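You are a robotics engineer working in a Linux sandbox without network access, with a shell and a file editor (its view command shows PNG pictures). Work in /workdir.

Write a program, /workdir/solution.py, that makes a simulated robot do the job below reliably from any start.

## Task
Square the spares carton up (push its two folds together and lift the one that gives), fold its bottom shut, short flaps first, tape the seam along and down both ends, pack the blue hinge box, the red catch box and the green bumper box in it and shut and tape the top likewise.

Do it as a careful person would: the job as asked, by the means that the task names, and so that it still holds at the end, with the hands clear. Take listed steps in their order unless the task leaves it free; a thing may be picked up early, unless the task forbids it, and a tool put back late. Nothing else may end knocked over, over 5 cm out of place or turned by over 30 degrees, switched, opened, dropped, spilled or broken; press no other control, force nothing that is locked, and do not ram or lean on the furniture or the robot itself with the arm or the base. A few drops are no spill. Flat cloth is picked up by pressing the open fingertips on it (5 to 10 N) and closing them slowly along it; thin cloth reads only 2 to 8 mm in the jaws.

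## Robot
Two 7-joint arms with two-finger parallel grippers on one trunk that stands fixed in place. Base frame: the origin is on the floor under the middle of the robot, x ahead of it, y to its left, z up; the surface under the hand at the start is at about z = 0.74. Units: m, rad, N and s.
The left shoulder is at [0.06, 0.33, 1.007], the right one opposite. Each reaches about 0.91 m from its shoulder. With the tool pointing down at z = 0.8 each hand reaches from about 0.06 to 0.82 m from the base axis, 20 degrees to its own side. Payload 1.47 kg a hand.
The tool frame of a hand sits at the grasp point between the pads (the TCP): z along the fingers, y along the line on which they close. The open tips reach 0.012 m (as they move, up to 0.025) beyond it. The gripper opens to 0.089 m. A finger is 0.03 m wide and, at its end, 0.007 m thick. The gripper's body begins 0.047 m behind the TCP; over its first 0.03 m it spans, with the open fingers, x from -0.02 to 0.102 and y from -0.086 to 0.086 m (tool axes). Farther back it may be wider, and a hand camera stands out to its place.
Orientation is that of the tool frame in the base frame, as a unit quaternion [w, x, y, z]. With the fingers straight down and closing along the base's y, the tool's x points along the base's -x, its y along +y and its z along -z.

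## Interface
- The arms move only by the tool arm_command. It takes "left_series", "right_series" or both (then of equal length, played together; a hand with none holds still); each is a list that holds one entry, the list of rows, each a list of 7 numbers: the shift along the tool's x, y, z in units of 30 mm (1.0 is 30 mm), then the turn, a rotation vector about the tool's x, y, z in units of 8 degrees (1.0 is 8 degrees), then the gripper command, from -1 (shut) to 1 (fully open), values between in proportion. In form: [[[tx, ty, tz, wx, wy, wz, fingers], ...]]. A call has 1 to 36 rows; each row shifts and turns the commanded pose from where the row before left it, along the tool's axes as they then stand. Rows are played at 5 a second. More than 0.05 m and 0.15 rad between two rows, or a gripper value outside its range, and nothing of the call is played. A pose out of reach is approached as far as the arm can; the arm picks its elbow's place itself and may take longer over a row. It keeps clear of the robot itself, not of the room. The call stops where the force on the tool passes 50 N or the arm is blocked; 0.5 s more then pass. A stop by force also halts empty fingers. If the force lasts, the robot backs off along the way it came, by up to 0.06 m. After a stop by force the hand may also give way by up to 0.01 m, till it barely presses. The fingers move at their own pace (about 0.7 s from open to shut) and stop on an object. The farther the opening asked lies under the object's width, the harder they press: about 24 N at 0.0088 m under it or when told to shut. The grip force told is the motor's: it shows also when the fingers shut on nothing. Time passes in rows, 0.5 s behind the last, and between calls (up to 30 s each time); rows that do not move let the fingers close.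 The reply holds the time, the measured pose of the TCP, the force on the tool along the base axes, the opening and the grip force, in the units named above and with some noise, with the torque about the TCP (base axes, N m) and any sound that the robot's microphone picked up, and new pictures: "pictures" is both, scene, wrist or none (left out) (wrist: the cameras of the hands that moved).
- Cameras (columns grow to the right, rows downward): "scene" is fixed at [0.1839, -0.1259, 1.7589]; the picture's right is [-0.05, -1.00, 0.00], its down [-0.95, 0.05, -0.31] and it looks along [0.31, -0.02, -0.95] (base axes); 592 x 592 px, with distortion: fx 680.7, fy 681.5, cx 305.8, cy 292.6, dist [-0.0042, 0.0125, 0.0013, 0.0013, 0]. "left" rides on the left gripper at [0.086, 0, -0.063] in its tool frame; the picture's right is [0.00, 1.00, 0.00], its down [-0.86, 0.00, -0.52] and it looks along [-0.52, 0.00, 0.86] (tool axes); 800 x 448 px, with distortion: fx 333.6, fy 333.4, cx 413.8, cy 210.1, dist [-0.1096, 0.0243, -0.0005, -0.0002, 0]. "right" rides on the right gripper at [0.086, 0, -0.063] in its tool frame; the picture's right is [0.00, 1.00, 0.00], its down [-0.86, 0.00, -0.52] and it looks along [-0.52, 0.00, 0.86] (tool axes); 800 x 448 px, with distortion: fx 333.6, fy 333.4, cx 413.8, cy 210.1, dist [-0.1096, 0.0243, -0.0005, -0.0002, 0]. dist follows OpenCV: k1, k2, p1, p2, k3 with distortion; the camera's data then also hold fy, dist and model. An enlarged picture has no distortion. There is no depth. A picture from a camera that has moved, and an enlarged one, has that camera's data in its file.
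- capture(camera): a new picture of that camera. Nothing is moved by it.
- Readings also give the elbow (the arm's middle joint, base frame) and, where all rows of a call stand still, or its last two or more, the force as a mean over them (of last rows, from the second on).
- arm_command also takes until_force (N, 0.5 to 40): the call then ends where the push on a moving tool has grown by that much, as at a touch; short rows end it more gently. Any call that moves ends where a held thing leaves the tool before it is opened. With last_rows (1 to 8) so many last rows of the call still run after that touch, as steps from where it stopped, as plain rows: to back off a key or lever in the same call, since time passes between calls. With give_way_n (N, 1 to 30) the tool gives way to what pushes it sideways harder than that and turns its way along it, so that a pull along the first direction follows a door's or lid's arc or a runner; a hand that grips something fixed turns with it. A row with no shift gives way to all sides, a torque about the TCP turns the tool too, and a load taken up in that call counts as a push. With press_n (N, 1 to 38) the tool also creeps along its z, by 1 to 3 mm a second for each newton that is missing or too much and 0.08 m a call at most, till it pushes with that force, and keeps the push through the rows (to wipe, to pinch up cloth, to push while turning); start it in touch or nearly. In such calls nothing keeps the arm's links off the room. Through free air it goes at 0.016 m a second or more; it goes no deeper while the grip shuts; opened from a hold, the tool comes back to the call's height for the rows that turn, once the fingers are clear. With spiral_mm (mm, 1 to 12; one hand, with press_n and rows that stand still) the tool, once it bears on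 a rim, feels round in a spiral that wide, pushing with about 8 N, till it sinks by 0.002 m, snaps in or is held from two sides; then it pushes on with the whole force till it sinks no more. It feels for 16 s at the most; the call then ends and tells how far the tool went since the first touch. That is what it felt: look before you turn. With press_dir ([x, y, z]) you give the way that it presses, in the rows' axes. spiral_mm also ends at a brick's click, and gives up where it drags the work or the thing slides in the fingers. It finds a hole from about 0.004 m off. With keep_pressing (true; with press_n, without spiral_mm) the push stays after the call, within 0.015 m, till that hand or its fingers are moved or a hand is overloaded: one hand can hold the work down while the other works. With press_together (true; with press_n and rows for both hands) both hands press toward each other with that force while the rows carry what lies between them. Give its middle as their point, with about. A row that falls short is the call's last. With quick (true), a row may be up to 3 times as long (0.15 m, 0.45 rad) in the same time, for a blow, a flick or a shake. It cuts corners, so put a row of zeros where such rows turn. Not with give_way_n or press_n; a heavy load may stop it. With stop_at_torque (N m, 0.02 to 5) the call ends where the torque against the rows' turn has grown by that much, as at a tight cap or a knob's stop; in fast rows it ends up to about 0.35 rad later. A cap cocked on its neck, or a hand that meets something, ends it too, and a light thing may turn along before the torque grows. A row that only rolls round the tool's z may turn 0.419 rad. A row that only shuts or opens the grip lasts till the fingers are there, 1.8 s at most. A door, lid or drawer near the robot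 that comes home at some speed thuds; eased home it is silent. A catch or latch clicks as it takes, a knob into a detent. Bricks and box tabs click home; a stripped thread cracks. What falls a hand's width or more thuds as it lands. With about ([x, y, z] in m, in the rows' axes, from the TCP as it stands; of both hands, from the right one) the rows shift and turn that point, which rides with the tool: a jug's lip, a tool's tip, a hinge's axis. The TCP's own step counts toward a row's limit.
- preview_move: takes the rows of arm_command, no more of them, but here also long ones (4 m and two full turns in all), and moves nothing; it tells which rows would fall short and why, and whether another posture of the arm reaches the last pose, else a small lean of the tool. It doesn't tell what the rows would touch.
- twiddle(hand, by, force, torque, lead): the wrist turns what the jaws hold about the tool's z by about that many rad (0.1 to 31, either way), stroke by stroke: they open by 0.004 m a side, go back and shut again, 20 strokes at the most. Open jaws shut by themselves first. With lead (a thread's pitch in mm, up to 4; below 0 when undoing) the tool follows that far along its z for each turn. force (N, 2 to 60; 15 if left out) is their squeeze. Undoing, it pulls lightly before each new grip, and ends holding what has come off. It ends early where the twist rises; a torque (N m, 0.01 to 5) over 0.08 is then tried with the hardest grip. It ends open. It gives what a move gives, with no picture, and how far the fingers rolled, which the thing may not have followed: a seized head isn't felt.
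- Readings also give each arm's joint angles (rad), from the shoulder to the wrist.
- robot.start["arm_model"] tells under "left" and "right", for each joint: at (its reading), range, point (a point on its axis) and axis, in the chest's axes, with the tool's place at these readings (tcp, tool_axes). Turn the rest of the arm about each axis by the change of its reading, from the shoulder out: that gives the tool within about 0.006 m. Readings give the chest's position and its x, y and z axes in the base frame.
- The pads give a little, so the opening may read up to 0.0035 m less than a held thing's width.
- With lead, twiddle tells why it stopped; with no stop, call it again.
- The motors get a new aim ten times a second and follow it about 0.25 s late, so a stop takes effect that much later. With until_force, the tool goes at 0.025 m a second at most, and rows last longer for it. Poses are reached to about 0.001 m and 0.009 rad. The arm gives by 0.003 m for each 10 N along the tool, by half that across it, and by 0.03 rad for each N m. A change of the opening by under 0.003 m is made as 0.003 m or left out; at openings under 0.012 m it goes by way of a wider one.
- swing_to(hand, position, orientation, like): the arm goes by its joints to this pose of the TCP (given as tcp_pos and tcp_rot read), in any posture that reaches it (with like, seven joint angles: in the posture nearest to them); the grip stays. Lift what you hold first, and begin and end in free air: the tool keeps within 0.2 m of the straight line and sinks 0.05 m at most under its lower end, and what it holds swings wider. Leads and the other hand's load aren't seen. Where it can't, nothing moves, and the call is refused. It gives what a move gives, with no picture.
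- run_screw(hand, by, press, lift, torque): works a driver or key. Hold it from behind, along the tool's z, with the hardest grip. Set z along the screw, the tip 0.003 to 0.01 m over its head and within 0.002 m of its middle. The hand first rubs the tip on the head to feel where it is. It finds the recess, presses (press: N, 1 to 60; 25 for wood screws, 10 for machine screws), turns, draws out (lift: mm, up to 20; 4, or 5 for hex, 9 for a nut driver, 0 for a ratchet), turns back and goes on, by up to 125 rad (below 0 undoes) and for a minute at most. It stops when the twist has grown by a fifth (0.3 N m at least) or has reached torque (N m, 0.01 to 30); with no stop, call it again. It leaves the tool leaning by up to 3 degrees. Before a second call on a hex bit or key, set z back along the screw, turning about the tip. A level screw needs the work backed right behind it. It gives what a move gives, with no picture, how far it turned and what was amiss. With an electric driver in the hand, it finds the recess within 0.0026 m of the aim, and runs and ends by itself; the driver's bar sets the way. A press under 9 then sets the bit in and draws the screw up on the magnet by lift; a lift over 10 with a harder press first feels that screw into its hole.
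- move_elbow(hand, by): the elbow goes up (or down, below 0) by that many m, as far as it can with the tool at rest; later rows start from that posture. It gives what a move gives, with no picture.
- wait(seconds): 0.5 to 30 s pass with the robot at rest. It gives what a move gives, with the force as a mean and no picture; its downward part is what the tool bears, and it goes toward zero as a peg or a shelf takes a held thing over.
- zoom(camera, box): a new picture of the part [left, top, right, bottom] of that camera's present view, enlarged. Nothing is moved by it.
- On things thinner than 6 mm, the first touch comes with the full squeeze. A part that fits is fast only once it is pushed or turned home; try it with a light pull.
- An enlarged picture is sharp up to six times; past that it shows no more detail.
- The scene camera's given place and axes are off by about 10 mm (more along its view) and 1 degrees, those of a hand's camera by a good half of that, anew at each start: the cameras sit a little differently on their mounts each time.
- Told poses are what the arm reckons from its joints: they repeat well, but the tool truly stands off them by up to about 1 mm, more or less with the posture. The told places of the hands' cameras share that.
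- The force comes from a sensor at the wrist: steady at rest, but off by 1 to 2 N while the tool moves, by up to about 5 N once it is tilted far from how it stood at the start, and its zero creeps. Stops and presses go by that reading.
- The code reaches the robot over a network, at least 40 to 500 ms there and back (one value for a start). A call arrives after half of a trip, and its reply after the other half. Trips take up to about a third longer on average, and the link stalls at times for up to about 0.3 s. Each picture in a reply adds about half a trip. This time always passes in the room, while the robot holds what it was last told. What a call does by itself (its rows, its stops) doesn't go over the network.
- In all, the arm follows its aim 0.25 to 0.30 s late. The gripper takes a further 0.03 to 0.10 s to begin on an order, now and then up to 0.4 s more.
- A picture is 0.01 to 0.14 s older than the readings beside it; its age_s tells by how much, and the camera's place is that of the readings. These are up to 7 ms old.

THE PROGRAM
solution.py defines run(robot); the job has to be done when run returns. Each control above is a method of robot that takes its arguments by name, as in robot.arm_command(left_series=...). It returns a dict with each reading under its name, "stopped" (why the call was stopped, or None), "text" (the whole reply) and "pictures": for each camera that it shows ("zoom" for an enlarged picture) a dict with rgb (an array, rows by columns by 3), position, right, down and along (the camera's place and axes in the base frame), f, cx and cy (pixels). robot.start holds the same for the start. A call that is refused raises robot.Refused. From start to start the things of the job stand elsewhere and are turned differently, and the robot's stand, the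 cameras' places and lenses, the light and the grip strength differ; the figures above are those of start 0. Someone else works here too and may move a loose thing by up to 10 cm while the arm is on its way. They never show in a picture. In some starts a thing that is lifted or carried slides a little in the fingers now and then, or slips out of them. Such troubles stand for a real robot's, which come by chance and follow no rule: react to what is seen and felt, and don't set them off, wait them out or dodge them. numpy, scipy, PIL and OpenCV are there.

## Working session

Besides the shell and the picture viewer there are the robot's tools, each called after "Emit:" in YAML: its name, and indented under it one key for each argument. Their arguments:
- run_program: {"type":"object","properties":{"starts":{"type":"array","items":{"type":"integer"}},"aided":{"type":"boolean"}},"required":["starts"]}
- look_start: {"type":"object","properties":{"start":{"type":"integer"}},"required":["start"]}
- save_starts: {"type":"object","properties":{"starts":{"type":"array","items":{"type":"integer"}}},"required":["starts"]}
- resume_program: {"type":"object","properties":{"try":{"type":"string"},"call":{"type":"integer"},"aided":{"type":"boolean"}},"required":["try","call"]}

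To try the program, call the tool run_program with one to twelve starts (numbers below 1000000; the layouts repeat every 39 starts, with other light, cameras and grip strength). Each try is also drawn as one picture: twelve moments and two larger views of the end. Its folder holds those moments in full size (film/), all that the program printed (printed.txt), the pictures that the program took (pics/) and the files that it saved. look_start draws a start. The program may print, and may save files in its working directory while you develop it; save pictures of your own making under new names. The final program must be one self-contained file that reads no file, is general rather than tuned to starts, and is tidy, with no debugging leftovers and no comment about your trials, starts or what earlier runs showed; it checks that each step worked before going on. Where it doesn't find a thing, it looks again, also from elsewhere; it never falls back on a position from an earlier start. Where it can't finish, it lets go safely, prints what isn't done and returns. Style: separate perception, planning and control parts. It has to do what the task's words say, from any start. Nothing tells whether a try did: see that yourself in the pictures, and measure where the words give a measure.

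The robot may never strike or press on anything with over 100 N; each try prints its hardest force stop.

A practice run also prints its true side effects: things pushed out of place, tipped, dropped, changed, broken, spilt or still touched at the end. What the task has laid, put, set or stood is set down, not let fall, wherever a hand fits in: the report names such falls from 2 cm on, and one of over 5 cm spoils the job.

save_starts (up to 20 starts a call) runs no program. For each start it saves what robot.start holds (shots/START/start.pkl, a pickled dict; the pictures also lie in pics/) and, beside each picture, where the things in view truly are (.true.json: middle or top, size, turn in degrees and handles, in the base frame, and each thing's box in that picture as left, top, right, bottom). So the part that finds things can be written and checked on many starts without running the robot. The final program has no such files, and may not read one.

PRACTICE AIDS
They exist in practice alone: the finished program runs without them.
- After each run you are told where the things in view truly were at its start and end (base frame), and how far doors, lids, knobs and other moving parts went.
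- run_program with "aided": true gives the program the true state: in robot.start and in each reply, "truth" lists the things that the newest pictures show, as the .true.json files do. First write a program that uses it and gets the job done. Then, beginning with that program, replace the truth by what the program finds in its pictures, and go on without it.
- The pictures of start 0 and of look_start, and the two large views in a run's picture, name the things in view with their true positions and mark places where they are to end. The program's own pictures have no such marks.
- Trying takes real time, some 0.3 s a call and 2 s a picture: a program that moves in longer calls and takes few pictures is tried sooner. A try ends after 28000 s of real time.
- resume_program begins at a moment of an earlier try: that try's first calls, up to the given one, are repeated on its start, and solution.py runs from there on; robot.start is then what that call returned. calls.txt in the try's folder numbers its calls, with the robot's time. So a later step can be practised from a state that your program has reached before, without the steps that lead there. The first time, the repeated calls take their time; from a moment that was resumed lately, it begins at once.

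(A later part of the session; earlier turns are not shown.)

```bash
cd /workdir; cat prog/p3*.py
```

```text
# ======================================================================================
# Control
# ======================================================================================

ROW_SECONDS, ROW_SHIFT, ROW_TURN, MOST_ROWS = 0.2, 0.03, rad(8), 36
TOUCHED, BLOCKED, TOO_FAR, DROPPED = "met something", "was blocked", "could not reach", "lost what it held"


class Arms:
    """Moves the two hands along paths given in the base frame, and keeps the latest readings."""

    def __init__(self, robot):
        self.robot = robot
        self.readings = dict(robot.start)
        self.models = {hand: ArmModel(robot.start, hand) for hand in HANDS}
        self.aim = {hand: self.pose(hand) for hand in HANDS}
        self.loads = {}  # the width of what a hand holds

    # ---- readings

    def _note(self, reply):
        self.readings.update(reply)
        return reply

    def pose(self, hand):
        w, x, y, z = self.readings[hand + "_tcp_rot"]
        return Pose(np.array(self.readings[hand + "_tcp_pos"]), Rotation.from_quat([x, y, z, w]).as_matrix(),
                    min(self.readings[hand + "_finger_gap"], OPEN))

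    def forces(self):
        return {hand: np.array(self.readings[hand + "_ft_force"]) for hand in HANDS}

    def joints(self, hand):
        return np.array(self.readings[hand + "_joint angles"])

    def picture(self, hand):
        return self._note(self.robot.capture(camera=hand))["pictures"][hand]

    def wait(self, seconds):
        self._note(self.robot.wait(seconds=seconds))

    # ---- playing rows

    def _settle(self, *hands):
        """Takes the measured poses as the commanded ones, as the robot does after a stop."""
        for hand in hands:
            self.aim[hand] = self.pose(hand).opened(self.aim[hand].gap)

    def _rows(self, hand, poses):
        rows = []
        for pose in poses:
            last = self.aim[hand]
            self.aim[hand] = pose = pose.opened(last.gap if pose.gap is None else pose.gap)
            shift = last.R.T @ (pose.p - last.p) / ROW_SHIFT
            turn = rotation_vector(last.R.T @ pose.R) / ROW_TURN
            rows.append([*shift.tolist(), *turn.tolist(), float(np.clip(2 * pose.gap / OPEN - 1, -1, 1))])
        return rows

    def _lost_a_load(self):
        before = len(self.loads)
        self.loads = {hand: width for hand, width in self.loads.items() if self.pose(hand).gap > width / 2}
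        return len(self.loads) < before

    def _play(self, paths, **options):
        """Plays one pose a row. Returns None, or why it ended early."""
        row, count = 0, len(next(iter(paths.values())))
        while row < count:
            series = {hand + "_series": [self._rows(hand, path[row:row + MOST_ROWS])] for hand, path in paths.items()}
            reply = self._note(self.robot.arm_command(pictures="none", **series, **options))
            stopped, too_far = reply["stopped"], "out of reach" in reply["text"]
            self._settle(*(HANDS if stopped else paths if too_far else ()))
            if self._lost_a_load():
                return DROPPED
            if not stopped:
                if too_far:
                    return TOO_FAR
                row += MOST_ROWS
            elif "left the tool" in stopped:  # also told when fingers merely cease to press on something
                row += max(int(re.search(r"row (\d+)", stopped).group(1)) - 1, 0)
            else:
                return TOUCHED if "as much as was asked" in stopped else BLOCKED
        return None

    # ---- moves

    def attempt(self, paths, speed=0.15, spin=0.6, hold=1, **options):
        """Goes through each hand's waypoints, the hands in step. Returns None, or why it ended early."""
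        paths = {hand: path if isinstance(path, list) else [path] for hand, path in paths.items()}
        rows = {hand: [] for hand in paths}
        here = {hand: self.aim[hand] for hand in paths}
        for i in range(max(map(len, paths.values()))):
            there = {hand: path[min(i, len(path) - 1)] for hand, path in paths.items()}
            turns = {hand: rotation_vector(here[hand].R.T @ there[hand].R) for hand in paths}
            seconds = max(max(norm(there[hand].p - here[hand].p) / speed, norm(turns[hand]) / spin) for hand in paths)
            steps = max(1, math.ceil(seconds / ROW_SECONDS))
            for hand in paths:
                a, b = here[hand], there[hand]
                rows[hand] += [Pose(a.p + (b.p - a.p) * s, a.R @ rotation(turns[hand] * s), b.gap)
                               for s in np.arange(1, steps + 1) / steps]
            here = there
        return self._play({hand: path + path[-1:] * hold for hand, path in rows.items()}, **options)

    def move(self, paths, **options):
        """As `attempt`, for paths that have to be followed to their end."""
        why = self.attempt(paths, **options)
        if why:
            raise Failure(f"a hand {why}")

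    def approach(self, paths, force=7.0):
        """Goes slowly along paths that should be free, but are not if something has been moved."""
        self.move(paths, speed=0.025, until_force=force)

    def touch(self, paths, force=3.0, speed=0.025):
        """Goes along the paths until a hand meets something. Tells whether one did."""
        why = self.attempt(paths, speed=speed, hold=0, until_force=force)
        if why in (TOO_FAR, DROPPED):
            raise Failure(f"a hand {why}")
        return why is not None

    def push(self, wanted, most, free=None, give=0.0006):
        """Shifts the hands in short steps until each pushes as wanted: {hand: [(direction, force), ...]}.

        No hand goes farther than `most`. `free` is what the hands felt before they touched,
        and `give` about how far they yield for each newton.
        """
        free, start = free or self.forces(), dict(self.aim)
        pushes = [(hand, way, force) for hand in wanted for way, force in wanted[hand]]
        slack = np.array([0.8 + 0.06 * force for _, _, force in pushes])
        gains, last = np.full(len(pushes), give), np.zeros(len(pushes))
        for _ in range(20):
            missing = np.array([force + (self.forces()[hand] - free[hand]) @ way for hand, way, force in pushes])
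            steps = np.clip(missing * gains, -0.006, 0.006) * (abs(missing) > slack)
            gains[steps * last < 0] /= 3
            last = np.where(steps == 0, last, steps)
            if abs(steps).max() < 0.0003:
                return
            goals = {hand: self.aim[hand] for hand in wanted}
            for (hand, way, _), step in zip(pushes, steps):
                goals[hand] = goals[hand].moved(way * step)
            if any(norm(goals[hand].p - start[hand].p) > most for hand in wanted):
                break
            self.move(goals, speed=0.03)
        if np.any(missing > 2 * slack):
            raise Failure("a hand found nothing to push on")

    def grip(self, hand, width):
        """Shuts the jaws. Tells whether they hold something of this width."""
        self._play({hand: [self.aim[hand].opened(SHUT)] * 3})
        if abs(self.pose(hand).gap - width) < 0.005:
            self.loads[hand] = width
        return hand in self.loads

    def release(self, hand, gap):
        self.loads.pop(hand, None)
        self._play({hand: [self.aim[hand].opened(gap)] * 3})

    def set_down(self, hand, pose, gap):
        """Lowers what the hand holds from just above `pose` until it stands, and opens the jaws to `gap`."""
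        self.touch({hand: pose.moved(-Z * 0.012).opened(None)}, force=2.5, speed=0.015)
        self.release(hand, gap)

    # ---- through free air

    def rise(self, hands, height, speed=0.2):
        """Lifts those of the hands that are lower straight up to `height`, as far as their reach allows."""
        low = {hand: self.models[hand].within_reach(self.aim[hand].at_height(height))
               for hand in hands if self.aim[hand].p[2] < height - 0.005}
        why = low and self.attempt(low, speed=speed, hold=0)
        if why in (BLOCKED, DROPPED):
            raise Failure(f"a hand {why}")

    def travel(self, goals):
        """Goes straight to the goals, each wrist turning the way round that its joints allow."""
        planned = {hand: self.models[hand].posture(goal, self.joints(hand))[0] for hand, goal in goals.items()}
        paths = {hand: self.models[hand].transit(self.aim[hand], goal, self.joints(hand), planned[hand])
                 for hand, goal in goals.items()}
        why = TOO_FAR
        if all(paths.values()):
            count = max(map(len, paths.values()))
            why = self._play({hand: path + path[-1:] * (count + 2 - len(path)) for hand, path in paths.items()})
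        if why in (BLOCKED, DROPPED):
            raise Failure(f"a hand {why}")
        for hand, goal in goals.items():
            if why or is_contorted(self.joints(hand), planned[hand]):
                self.swing(hand, goal)
            self._settle(hand)

    def go_over(self, goals, height):
        """Rises to `height`, and travels at no less to above the goals."""
        self.rise(goals, height)
        self.travel({hand: self.models[hand].within_reach(goal.at_height(max(goal.p[2], height)))
                     for hand, goal in goals.items()})

    def swing(self, hand, goal):
        """Goes to `goal` by the joints, into the arm's usual posture."""
        x, y, z, w = Rotation.from_matrix(goal.R).as_quat().tolist()
        like, _ = self.models[hand].posture(goal)
        try:
            self._note(self.robot.swing_to(hand=hand, position=goal.p.tolist(), orientation=[w, x, y, z],
                                           like=like.tolist()))
        except self.robot.Refused as refusal:
            raise Failure(f"the {hand} arm found no way ({refusal})") from None
        self._settle(hand)
        self.move({hand: goal})
        self._settle(hand)
```

```bash
cd /workdir; sed -n 1,290p prog/p4*.py
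```

```text
# ======================================================================================
# The job: knowing where things are
# ======================================================================================

class Scene:
    """Looks at the things on the table, and remembers where they were seen last."""

    def __init__(self, arms):
        self.arms = arms
        self.cameras = {hand: Camera() for hand in HANDS}
        self.carton = self.gun = None
        self.boxes = dict.fromkeys(BOX_SIZES)  # those that are not packed yet

    @property
    def safe_height(self):
        """A height at which the hands pass over the carton."""
        if not self.carton or self.carton.corner < rad(15):
            return 0.88
        return {LYING: 0.97, BOTTOM_UP: 1.05, UPRIGHT: 0.99}[self.carton.stance]

    def others(self, colour):
        return [box for box in self.boxes.values() if box.colour != colour]

    def glance(self, *hands):
        """Pictures from where the hands are."""
        return [View(self.arms.picture(hand), self.cameras[hand], self.arms.pose(hand)) for hand in hands]

    def look(self, poses, hands=HANDS):
        self.arms.go_over({hand: poses[hand] for hand in hands}, self.safe_height)
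        return self.glance(*hands)

    def search(self, name, find, views=(), hands=HANDS):
        """Finds a small thing in the views, or else by looking over the table from one place after another."""
        found = find(views)
        for ahead in (0.62, 0.74, 0.46):
            if found[1] < SURE:
                found = best_of([found, find(self.look(overviews(ahead), hands))])
        if found[1] < SURE / 2:
            raise Failure(f"the {name} was nowhere to be seen")
        return found[0]

    def survey(self):
        """Finds the flat carton, calibrates the cameras on it, and finds the gun and the boxes."""
        for hand, pose in overviews(0.62).items():
            self.arms.swing(hand, pose)
        views = self.glance(*HANDS)
        for turn in np.radians([0, 15, -15]):
            middle = spot_flat_carton(views)[0].middle
            views += self.look(looks_at(middle, turn))
            views += self.look(looks_at(middle, turn + rad(35), 0.2, 0.24))
            carton, support = find_flat_carton(views, list(self.cameras.values()))
            if support > SURE + 0.1:
                break
        else:
            raise Failure("the flat carton was nowhere to be seen")
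        self.carton = carton
        views = [View(view.picture, view.camera, view.tool) for view in views]  # the fingers' places are known now
        self.gun = self.search("tape gun", find_gun, views)
        self.see_boxes(views)

    def see_boxes(self, views):
        for colour in self.boxes:
            self.boxes[colour] = self.search(f"{colour} box", partial(find_box, colour=colour, gun=self.gun), views)

    def see_box(self, colour, hand):
        """Looks at a box from where the hand is. Tells whether it lies about where it was thought to."""
        last = self.boxes[colour]
        box = self.search(f"{colour} box", partial(find_box, colour=colour, gun=self.gun), self.glance(hand))
        self.boxes[colour] = replace(box, heading=last.heading + wrap(box.heading - last.heading, pi))
        return box.is_at(last, 0.02, rad(15))

    def see_gun(self):
        """Looks at the gun from above. Tells whether it lies about where it was thought to."""
        last = self.gun
        self.arms.go_over({"right": above_gun(last)}, self.safe_height)
        self.arms.move({"right": above_gun(last)})
        self.gun = self.search("tape gun", find_gun, self.glance("right"), ("right",))
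        return self.gun.place.is_near(last.place, 0.02, rad(10))

    def see_gun_hold(self):
        """The right hand's pose in the axes of the gun that it holds, or None if the gun does not show."""
        hold, support = find_gun_hold(self.glance("right")[0], GUN_HOLD)
        return hold if support > SURE else None

    def see_carton(self, *guesses, hands=HANDS, views=()):
        """Finds the carton, as it was or like one of the guesses, in the views or else from one place after another."""
        guesses = [*guesses, self.carton]
        self.carton = guesses[0]
        found = find_carton(views, guesses) if views else (None, 0.0)
        for turn, out, up in ((0.0, 0.27, 0.33), (rad(35), 0.27, 0.36), (rad(10), 0.2, 0.42)):
            if found[1] < SURE:
                views = self.look(looks_at(self.carton.middle, turn, out, up), hands)
                found = find_carton(views, guesses)
        if found[1] < SURE:
            raise Failure("the carton could not be made out")
        self.carton = found[0]
        return views

    def see_flaps(self, angles, **options):
        """Finds the standing carton, whose upper flaps should be at these angles in degrees now."""
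        return self.see_carton(replace(self.carton, flaps=np.r_[np.radians(angles), self.carton.flaps[4:]]), **options)


# ======================================================================================
# The job: its steps
# ======================================================================================

class Job:
    """The steps. Each starts from what has been seen, checks what it did, and may be run again after a failure."""

    def __init__(self, robot):
        self.arms = Arms(robot)
        self.scene = Scene(self.arms)
        self.gun_home = None
        self.taken_from = {}  # the pose in which a hand gripped the box that it holds
        self.slots = list(SLOTS)

    @property
    def carton(self):
        return self.scene.carton

    def steps(self):
        return [("finding the things", self.scene.survey),
                ("squaring the carton", self.square_carton),
                ("shutting and taping the bottom", partial(self.seal, BOTTOM_UP)),
                ("turning the carton over", partial(self.bring_carton, UPRIGHT)),
                ("packing the boxes", self.pack),
                ("shutting and taping the top", partial(self.seal, UPRIGHT)),
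                ("taking the hands away", partial(self.step_aside, *HANDS))]

    def persist(self, step, tries=4):
        """Runs a step; after a failure lets go, looks at everything anew and runs it again."""
        for tried in range(1, tries + 1):
            try:
                if tried > 1 and self.carton:
                    self.scene.see_carton()
                    self.scene.see_boxes(self.scene.look(overviews(0.62)))
                return step()
            except Failure:
                self.let_go()
                if tried == tries:
                    raise

    def let_go(self):
        """Lifts the hands clear, and puts what they hold back where it came from."""
        arms = self.arms
        with suppress(Failure):
            arms.rise(HANDS, 1.0, speed=0.06)
        for hand, pose in self.taken_from.items():
            with suppress(Failure):
                if hand in arms.loads:
                    self.put_box(hand, pose)
        self.taken_from.clear()
        with suppress(Failure):
            if self.gun_home:
                self.return_gun()

    def go_over(self, goals):
        self.arms.go_over(goals, self.scene.safe_height)

    def step_aside(self, *hands):
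        away = {hand: ASIDE[hand] for hand in hands if not self.arms.aim[hand].is_near(ASIDE[hand], 0.05, 1.0)}
        if away:
            self.go_over(away)

    # ---- moving boxes

    def hover_at_box(self, colour, hand, pose):
        """Takes the hand to `pose` above a box. Tells whether the box still lies there."""
        self.step_aside(*(other for other in HANDS if other != hand))
        self.go_over({hand: pose.opened(OPEN)})
        self.arms.move({hand: pose.opened(OPEN)})
        return self.scene.see_box(colour, hand) and self.arms.aim[hand].is_near(pose, 0.01, 0.1)

    def pick_box(self, colour, grasp):
        """Takes the box and lifts it. Tells whether that worked."""
        arms, hand = self.arms, grasp.hand
        if not self.hover_at_box(colour, hand, grasp.pose(self.scene.boxes[colour]).moved(Z * HOVER)):
            return False
        box = self.scene.boxes[colour]
        pose = grasp.pose(box)
        arms.move({hand: pose.moved(Z * 0.035)})
        if (not arms.touch({hand: [pose, pose]}, force=5.0) and lies_there(self.scene.glance(hand)[0], box)
                and arms.grip(hand, grasp.width(box))):
            self.taken_from[hand] = pose
            arms.move({hand: arms.aim[hand].moved(Z * 0.05)}, speed=0.1)
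            return True
        arms.release(hand, pose.gap)
        arms.move({hand: [pose.moved(Z * 0.04), pose.moved(Z * HOVER).opened(OPEN)]})
        self.scene.see_box(colour, hand)
        return False

    def put_box(self, hand, pose):
        """Sets the box that the hand holds down on the table."""
        self.go_over({hand: pose.opened(None)})
        self.arms.move({hand: pose.moved(Z * 0.045).opened(None)})
        self.arms.set_down(hand, pose, pose.gap)
        self.arms.move({hand: [pose.moved(Z * 0.04), pose.moved(Z * HOVER).opened(OPEN)]})

    def park_box(self, colour):
        """Tries to move a box to a free place beside the work. Tells whether there was a way to try."""
        box, others = self.scene.boxes[colour], self.scene.others(colour)
        grasp = moving_grasp(box, others, self.arms.models)
        place = grasp and parking(box, grasp, others, self.carton, self.arms.models)
        if place and self.pick_box(colour, grasp):
            self.put_box(grasp.hand, grasp.pose(place))
            self.scene.boxes[colour] = place
            self.scene.see_box(colour, grasp.hand)
        return bool(place)

    def pull_box(self, colour):
        """Draws a box that cannot be gripped where it lies toward the robot, under the fingertips."""
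        arms, box = self.arms, self.scene.boxes[colour]
        hand = min(HANDS, key=lambda hand: norm(arms.models[hand].shoulder[:2] - box.xy))
        if self.hover_at_box(colour, hand, pull_path(box, hand, arms.models)[0].moved(Z * 0.08).backed(0.05)):
            start, end = pull_path(self.scene.boxes[colour], hand, arms.models)
            arms.move({hand: [start.moved(Z * 0.03), start.moved(Z * 0.004)]}, speed=0.06)
            arms.push({hand: [(-Z, 6.0)]}, most=0.025)
            arms.move({hand: end.at_height(arms.aim[hand].p[2])}, speed=0.06)
            arms.move({hand: [end.moved(Z * 0.03), end.moved(Z * 0.08).backed(0.05).opened(OPEN)]})
            self.scene.see_box(colour, hand)

    def park_boxes(self, is_due):
        """Parks the boxes for which `is_due` holds."""
        for _ in range(10):
            due = [box.colour for box in sorted(self.scene.boxes.values(), key=lambda box: box.xy[0]) if is_due(box)]
            if not due:
                return
            if not any(self.park_box(colour) for colour in due):
                self.pull_box(due[0])
        raise Failure("a box could not be moved out of the way")

    def is_unhandy(self, box):
        return not packing_grasp(box, self.scene.others(box.colour), self.arms.models)

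    # ---- squaring

    def square_carton(self):
        for _ in range(8):
            if self.carton.corner > rad(76):
                return
            flat = self.carton.corner < rad(15)
            if not self.carton.is_at(FOR_SQUARING, 0.025 if flat else 0.045, rad(7 if flat else 10)):
                self.park_boxes(lambda box: in_the_way(box, self.carton))
                self.slide_carton(FOR_SQUARING)
            elif flat:
                self.park_boxes(lambda box: in_the_way(box, self.carton) or self.is_unhandy(box))
                self.lift_fold()
            else:
                self.bend_past_square()
        raise Failure("the carton did not come square")

    def slide_carton(self, goal):
        arms, carton = self.arms, self.carton
        paths = drag_path(carton, goal)
        starts = {hand: path[0] for hand, path in paths.items()}
        self.go_over(starts)
        arms.move(shifted(starts, Z * (0.04 + WIDTH * sin(carton.corner))))
        free = arms.forces()
        arms.approach(shifted(starts, Z * 0.006), force=12.0)
        arms.push({hand: [(-Z, 9.0)] for hand in HANDS}, most=0.03, free=free)
        arms.move({hand: [pose.at_height(arms.aim[hand].p[2]) for pose in path] for hand, path in paths.items()},
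                  speed=0.08)
        self.scene.see_carton(replace(goal, corner=carton.corner))

    def lift_fold(self):
        """Pushes the two folds together and lifts the one that gives."""
        arms, carton = self.arms, self.carton
        starts = {"left": at_fold(carton, "left", rad(8), 0.012), "right": at_fold(carton, "right", rad(17), 0.012)}
        self.go_over(starts)
        arms.move(shifted(starts, Z * 0.045))
        arms.approach(shifted(starts, Z * 0.003))
        free = arms.forces()
        arms.push({hand: [(-Z, 3.0)] for hand in HANDS}, most=0.015)
        resting = dict(arms.aim)
        arms.push({hand: [(-SIDE[hand] * carton.along, 32.0), (-Z, 3.0)] for hand in HANDS}, most=0.06, free=free)
        squeeze = sum((resting[hand].p - arms.aim[hand].p) @ carton.along * SIDE[hand] - 0.012 for hand in HANDS) / 2
        lift = partial(lift_path, carton, parted(arms.aim, carton, squeeze))
        arms.move(lift(squeeze, np.radians([4, 7, 10])), speed=0.012)
        arms.move(lift(squeeze, np.radians([15, 25, 40])), speed=0.03)
        if (arms.forces()["right"] - free["right"]) @ carton.along < 11.0:  # more: it rises in one piece, still flat
            arms.move(lift(squeeze, np.radians([50, 60, 68])), speed=0.04)
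            arms.move(lift(0.0, np.radians([55, 40, 30])), speed=0.08)
        else:
            arms.move(lift(0.0, np.radians([25, 10, 3])), speed=0.05)
        arms.move(parted({hand: arms.aim[hand] for hand in HANDS}, carton, 0.02))
        self.scene.see_carton(replace(carton, corner=rad(27)))
```

```bash
cd /workdir; sed -n 291,560p prog/p4*.py
```

```text
    def bend_past_square(self):
        """Pushes the lifted fold over so far that the carton is square once it has sprung back."""
        arms, carton = self.arms, self.carton

        def poses(corner):
            return {"left": backstop(carton, corner), "right": straddle(carton, corner, -0.005)}

        apart = parted(poses(carton.corner), carton, 0.008)
        self.go_over(apart)
        arms.move(shifted(apart, Z * 0.05), speed=0.1)
        arms.approach(apart)
        arms.push({hand: [(-SIDE[hand] * carton.along, 3.0)] for hand in HANDS}, most=0.025)
        seated = sum(arms.aim[hand].p - pose.p for hand, pose in poses(carton.corner).items()) / 2
        carton = replace(carton, xy=carton.xy + seated[:2])
        self.scene.carton = replace(carton, corner=rad(85))
        arms.move(together([poses(corner) for corner in np.linspace(carton.corner + rad(5), rad(108), 12)]), speed=0.045)
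        arms.move({"right": straddle(carton, rad(108), 0.003)}, speed=0.03)
        arms.move({"left": [arms.aim["left"].moved(Z * up - carton.along * out) for out, up in ((0.05, 0.025), (0.11, 0.07))]})
        arms.move({"right": [straddle(carton, corner, 0.003) for corner in np.radians([116, 124, 130, 135])]}, speed=0.04)
        arms.wait(3)
        arms.move({"right": [straddle(carton, corner, 0.0) for corner in np.radians([125, 115, 105, 95])]
                   + [straddle(carton, corner, -0.006).moved(carton.along * 0.005) for corner in np.radians([85, 72])]},
                  speed=0.06)
        self.scene.see_carton()

    # ---- turning

    def bring_carton(self, stance):
        """Stands the carton at the place for taping."""
        for _ in range(6):
            if self.carton.is_at(replace(FOR_TAPING, stance=stance), 0.025, rad(7)):
                return
            self.carry(*next_carry(self.carton, stance))
        raise Failure(f"the carton could not be stood {stance}")

    def carry(self, goal, rolls):
        """Clamps the carton by its ends and sets it down as `goal`, the hands rolling from one angle to the other."""
        arms, carton = self.arms, self.carton
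        touching = clamp(carton.middle, carton.heading, rolls[0])
        self.go_over(parted(touching, carton, 0.06))
        arms.move(shifted(parted(touching, carton, 0.06), Z * 0.03), speed=0.1)
        arms.approach(together([parted(touching, carton, distance) for distance in (0.03, 0.004)]))
        arms.push({hand: [(-SIDE[hand] * carton.along, 11.0)] for hand in HANDS}, most=0.025)
        spread = (arms.aim["right"].p - touching["right"].p) @ carton.along
        arms.attempt(carry_path(carton, goal, rolls, spread), speed=0.1)
        held = {hand: arms.aim[hand] for hand in HANDS}
        lowest = clamp(goal.middle - Z * 0.008, goal.heading, rolls[1], spread)["left"].p[2]
        arms.attempt(shifted(held, Z * (lowest - held["left"].p[2])), speed=0.015, hold=0, until_force=2.5)
        outward = unit(held["right"].p - held["left"].p)
        arms.move({hand: arms.aim[hand].moved(SIDE[hand] * outward * 0.035) for hand in HANDS}, speed=0.05)
        self.scene.see_carton(goal)

    # ---- shutting and taping

    def seal(self, stance):
        """Folds the upper end shut and tapes it."""
        self.bring_carton(stance)
        for _ in range(3):
            if max(self.carton.flaps[[0, 2]]) < rad(20):
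                self.fold_short_flaps()
            if min(self.carton.flaps[[1, 3]]) > rad(82):
                break
        free = self.fold_long_flaps()
        self.pick_gun()
        self.tape(free)
        self.return_gun()
        views = self.scene.see_flaps([90, 90, 90, 90])
        views += self.scene.look(looks_at(self.carton.middle, rad(55), 0.27, 0.3), ("right",))
        if min(self.carton.flaps[[0, 2]]) < rad(75) or min(find_tape(views, self.carton)) < 0.7:
            raise Failure("the tape does not run along the seam and down both ends")

    def fold_short_flaps(self):
        """Bends them far into the carton and holds them there, so that they spring back only to level."""
        arms, carton = self.arms, self.carton
        poses_at = partial(on_short_flaps, carton)
        first = min(carton.flaps[[1, 3]]) - rad(25)
        self.go_over(poses_at(first))
        arms.approach(poses_at(first))
        arms.move(sweep(poses_at, first, rad(149)), speed=0.05)
        arms.wait(15)
        arms.move(sweep(poses_at, rad(149), rad(65)), speed=0.08)
        self.scene.see_flaps(np.degrees(carton.flaps[:4]) * [1, 0, 1, 0] + [0, 85, 0, 85])

    def fold_long_flaps(self):
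        """Folds them down, and leaves the left hand holding its one. Returns what the hands felt when free."""
        arms, carton = self.arms, self.carton
        poses_at = partial(on_long_flaps, carton)
        first = min(carton.flaps[[0, 2]]) - rad(22)
        behind = {hand: pose.backed(0.06) for hand, pose in poses_at(first).items()}
        self.go_over(behind)
        arms.move(behind)
        arms.approach(poses_at(first))
        free = arms.forces()
        if arms.touch(sweep(poses_at, first, max(first, rad(60))), force=13.0):
            arms.move(together([poses_at(first), behind]), speed=0.05)
            raise Failure("the long flaps jammed")
        arms.move(sweep(poses_at, max(first, rad(60)), rad(93)), speed=0.04)
        arms.push({"right": [(-Z, 12.0)]}, most=0.02, free=free)
        nearer = sweep(partial(poses_at, radius=0.026), rad(25), rad(90))  # leaves the seam free for the gun
        arms.move({"left": sweep(poses_at, rad(90), rad(35))["left"] + nearer["left"]}, speed=0.06)
        arms.push({"left": [(-Z, 16.0)]}, most=0.03, free=free)
        arms.move({"right": sweep(poses_at, rad(90), rad(40))["right"]}, speed=0.08)
        self.hold_flap(free)
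        self.scene.see_flaps([90, 90, 55, 90], hands=("right",))
        if self.carton.flaps[0] < rad(75):
            raise Failure("the left hand does not hold its flap down")
        return free

    def hold_flap(self, free):
        self.arms.push({"left": [(-Z, 20.0), (self.carton.across, 0.0)]}, most=0.03, free=free)

    def pick_gun(self):
        arms = self.arms
        for _ in range(4):
            if not self.scene.see_gun():
                continue
            gun = self.scene.gun
            pose = gun.place.then(GUN_HOLD).opened(GUN_GAP)
            arms.move({"right": pose.moved(Z * 0.05)})
            if not arms.touch({"right": [pose, pose]}, force=5.0) and arms.grip("right", GUN_HANDLE_WIDTH):
                hold = self.scene.see_gun_hold()
                if hold and hold.is_near(GUN_HOLD, 0.008, rad(6)):
                    self.gun_home = self.gun_home or gun.place
                    arms.move({"right": arms.aim["right"].moved(Z * 0.10)}, speed=0.08)
                    return
            arms.release("right", GUN_GAP)
            arms.move({"right": pose.moved(Z * 0.10)})
        raise Failure("the tape gun could not be gripped")

    def return_gun(self):
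        """Lays the gun where it came from, and makes sure that it lies there."""
        arms = self.arms
        for _ in range(3):
            if "right" not in arms.loads:
                self.scene.see_gun()
                if self.scene.gun.place.is_near(self.gun_home, 0.03, rad(15)):
                    self.gun_home = None
                    return
                self.pick_gun()
            if arms.aim["right"].p[2] > self.gun_home.p[2] + 0.13:
                arms.travel({"right": carrying_pose(self.carton)})
            pose = self.gun_home.then(self.scene.see_gun_hold() or GUN_HOLD)
            arms.travel({"right": pose.moved(Z * 0.10)})
            arms.move({"right": pose.moved(Z * 0.02)}, speed=0.08)
            arms.set_down("right", pose, GUN_GAP)
            arms.move({"right": arms.aim["right"].moved(Z * 0.08)})
            self.scene.gun = Gun(self.gun_home)
        raise Failure("the tape gun could not be put back")

    def tape(self, free):
        """Tapes the seam with the gun in the right hand, then takes both hands off the carton."""
        arms = self.arms
        arms.travel({"right": carrying_pose(self.carton)})
        hold = self.scene.see_gun_hold()
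        if not hold or not hold.is_near(GUN_HOLD, 0.02, rad(12)):
            raise Failure("the tape gun has slipped in the fingers")
        self.hold_flap(free)
        self.lay_tape(hold)
        arms.travel({"right": carrying_pose(self.carton)})
        arms.move({"left": arms.aim["left"].moved(Z * 0.04)}, speed=0.05)

    def lay_tape(self, hold):
        """Rolls up the far end, along the seam and down the near end, and cuts the tape there."""
        arms, carton = self.arms, self.carton
        end = LENGTH / 2 + CARD + ROLLER_RADIUS

        def go(*stations, speed):
            """Takes the roller through stations: along the seam, up from it, and the gun's tilt in degrees."""
            arms.move({"right": [taping_pose(carton, hold, along, up, rad(tilt)) for along, up, tilt in stations]},
                      speed=speed, spin=0.4)

        def press(way, force, free=None):
            """Presses the roller on the carton, and tells how far it had to go."""
            before = arms.aim["right"].p
            arms.push({"right": [(way, force)]}, most=0.035, free=free, give=0.0009)
            return (arms.aim["right"].p - before) @ way

        go((-end - 0.015, 0.07, 20), speed=0.15)
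        go((-end - 0.015, 0.0, 8), (-end - 0.012, -0.03, 2), (-end - 0.005, -0.044, 0), speed=0.08)
        wall = -end - 0.005 + press(carton.along, 5.0)
        go((wall, -0.005, 6), speed=0.03)
        go((-end - 0.006, 0.0, 8), (-end - 0.006, 0.065, 20), (-0.092, 0.065, 20), speed=0.08)
        free = arms.forces()
        go((-0.092, 0.014, 20), speed=0.04)  # the roller brings the right-hand flap down
        top = 0.014 - press(-Z, 10.0, free)
        go((-0.05, top, 27), (0.0, top, 38), (0.05, top, 50), (0.094, top, 58), speed=0.035)
        go((0.105, 0.018, 58), (end + 0.01, 0.012, 58), (end + 0.012, -0.008, 58), speed=0.05)
        wall = end + 0.012 - press(-carton.along, 6.0)
        go((wall, -0.043, 58), speed=0.03)
        go((end + 0.01, -0.042, 58), (end + 0.02, -0.04, 30), speed=0.05)  # tilted so, the blade meets the wall
        press(-carton.along, 4.0)
        go((end + 0.045, -0.02, 30), (end + 0.045, 0.05, 20), speed=0.08)

    # ---- packing

    def pack(self):
        for _ in range(12):
            if not self.scene.boxes:
                return
            self.bring_carton(UPRIGHT)
            if max(self.carton.flaps[[0, 2]]) > rad(-30):
                self.splay_long_flaps()
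                continue
            # A box that lies on its side goes last, into the middle, where the short flaps pass over it.
            colour = min(self.scene.boxes, key=lambda colour: self.scene.boxes[colour].size[2] > 0.039)
            self.park_boxes(lambda box: box.colour == colour and self.is_unhandy(box))
            self.step_aside("right")
            if len(self.slots) == 1:
                self.spread_boxes()
            self.pack_box(colour)
        raise Failure(f"these boxes are not in the carton: {', '.join(self.scene.boxes)}")

    def splay_long_flaps(self):
        """Bends them outward, to make room for the hand."""
        arms, carton = self.arms, self.carton
        poses_at = partial(inside_long_flaps, carton)
        first = max(carton.flaps[[0, 2]]) + rad(20)
        self.go_over(poses_at(first))
        arms.approach(poses_at(first))
        arms.move(sweep(poses_at, first, rad(-92)), speed=0.05)
        arms.wait(5)
        arms.move(sweep(poses_at, rad(-92), rad(-20)), speed=0.08)
        self.scene.see_flaps([-48, 0, -48, 0])

    def spread_boxes(self):
        """Pushes the first two boxes to the carton's ends."""
        arms, pose = self.arms, spreading_pose(self.carton)
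        self.go_over({"left": pose})
        arms.move({"left": pose.moved(Z * 0.11)}, speed=0.06)
        arms.approach({"left": pose}, force=4.0)
        arms.move({"left": [pose.opened(gap) for gap in (0.03, 0.045, 0.058, 0.068, 0.068)]})
        arms.release("left", 0.055)
        arms.move({"left": arms.aim["left"].moved(Z * 0.2)})

    def pack_box(self, colour):
        arms, scene = self.arms, self.scene
        grasp = packing_grasp(scene.boxes[colour], scene.others(colour), arms.models)
        if not self.pick_box(colour, grasp):
            return
        box = scene.boxes[colour]
        above, pose = packing_path(self.carton, grasp, box, self.slots[0])
        self.go_over({"left": above})
        arms.move({"left": above})
        if not arms.touch({"left": pose.moved(Z * 0.01)}, force=5.0):
            arms.touch({"left": pose.moved(-Z * 0.012)}, force=2.5, speed=0.015)
        if arms.aim["left"].p[2] > pose.p[2] + 0.02:
            arms.move({"left": above}, speed=0.06)
            raise Failure(f"the {colour} box did not go down to the carton's floor")
        arms.release("left", box.size[1] + 0.006)
        arms.move({"left": [arms.aim["left"].backed(0.03), above]}, speed=0.06)
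        views = scene.see_carton(views=scene.glance("left"))
        if not shows_inside(views, self.carton, colour):
            raise Failure(f"the {colour} box is not seen in the carton")
        del scene.boxes[colour], self.slots[0]


def run(robot):
    job = Job(robot)
    steps = job.steps()
    for i, (name, step) in enumerate(steps):
        try:
            job.persist(step)
        except Failure as failure:
            print(f"Stopped while {name}: {failure}. Not done: {', '.join(name for name, _ in steps[i:])}.")
            return
    print("The carton is packed, and taped at the bottom and the top.")
```

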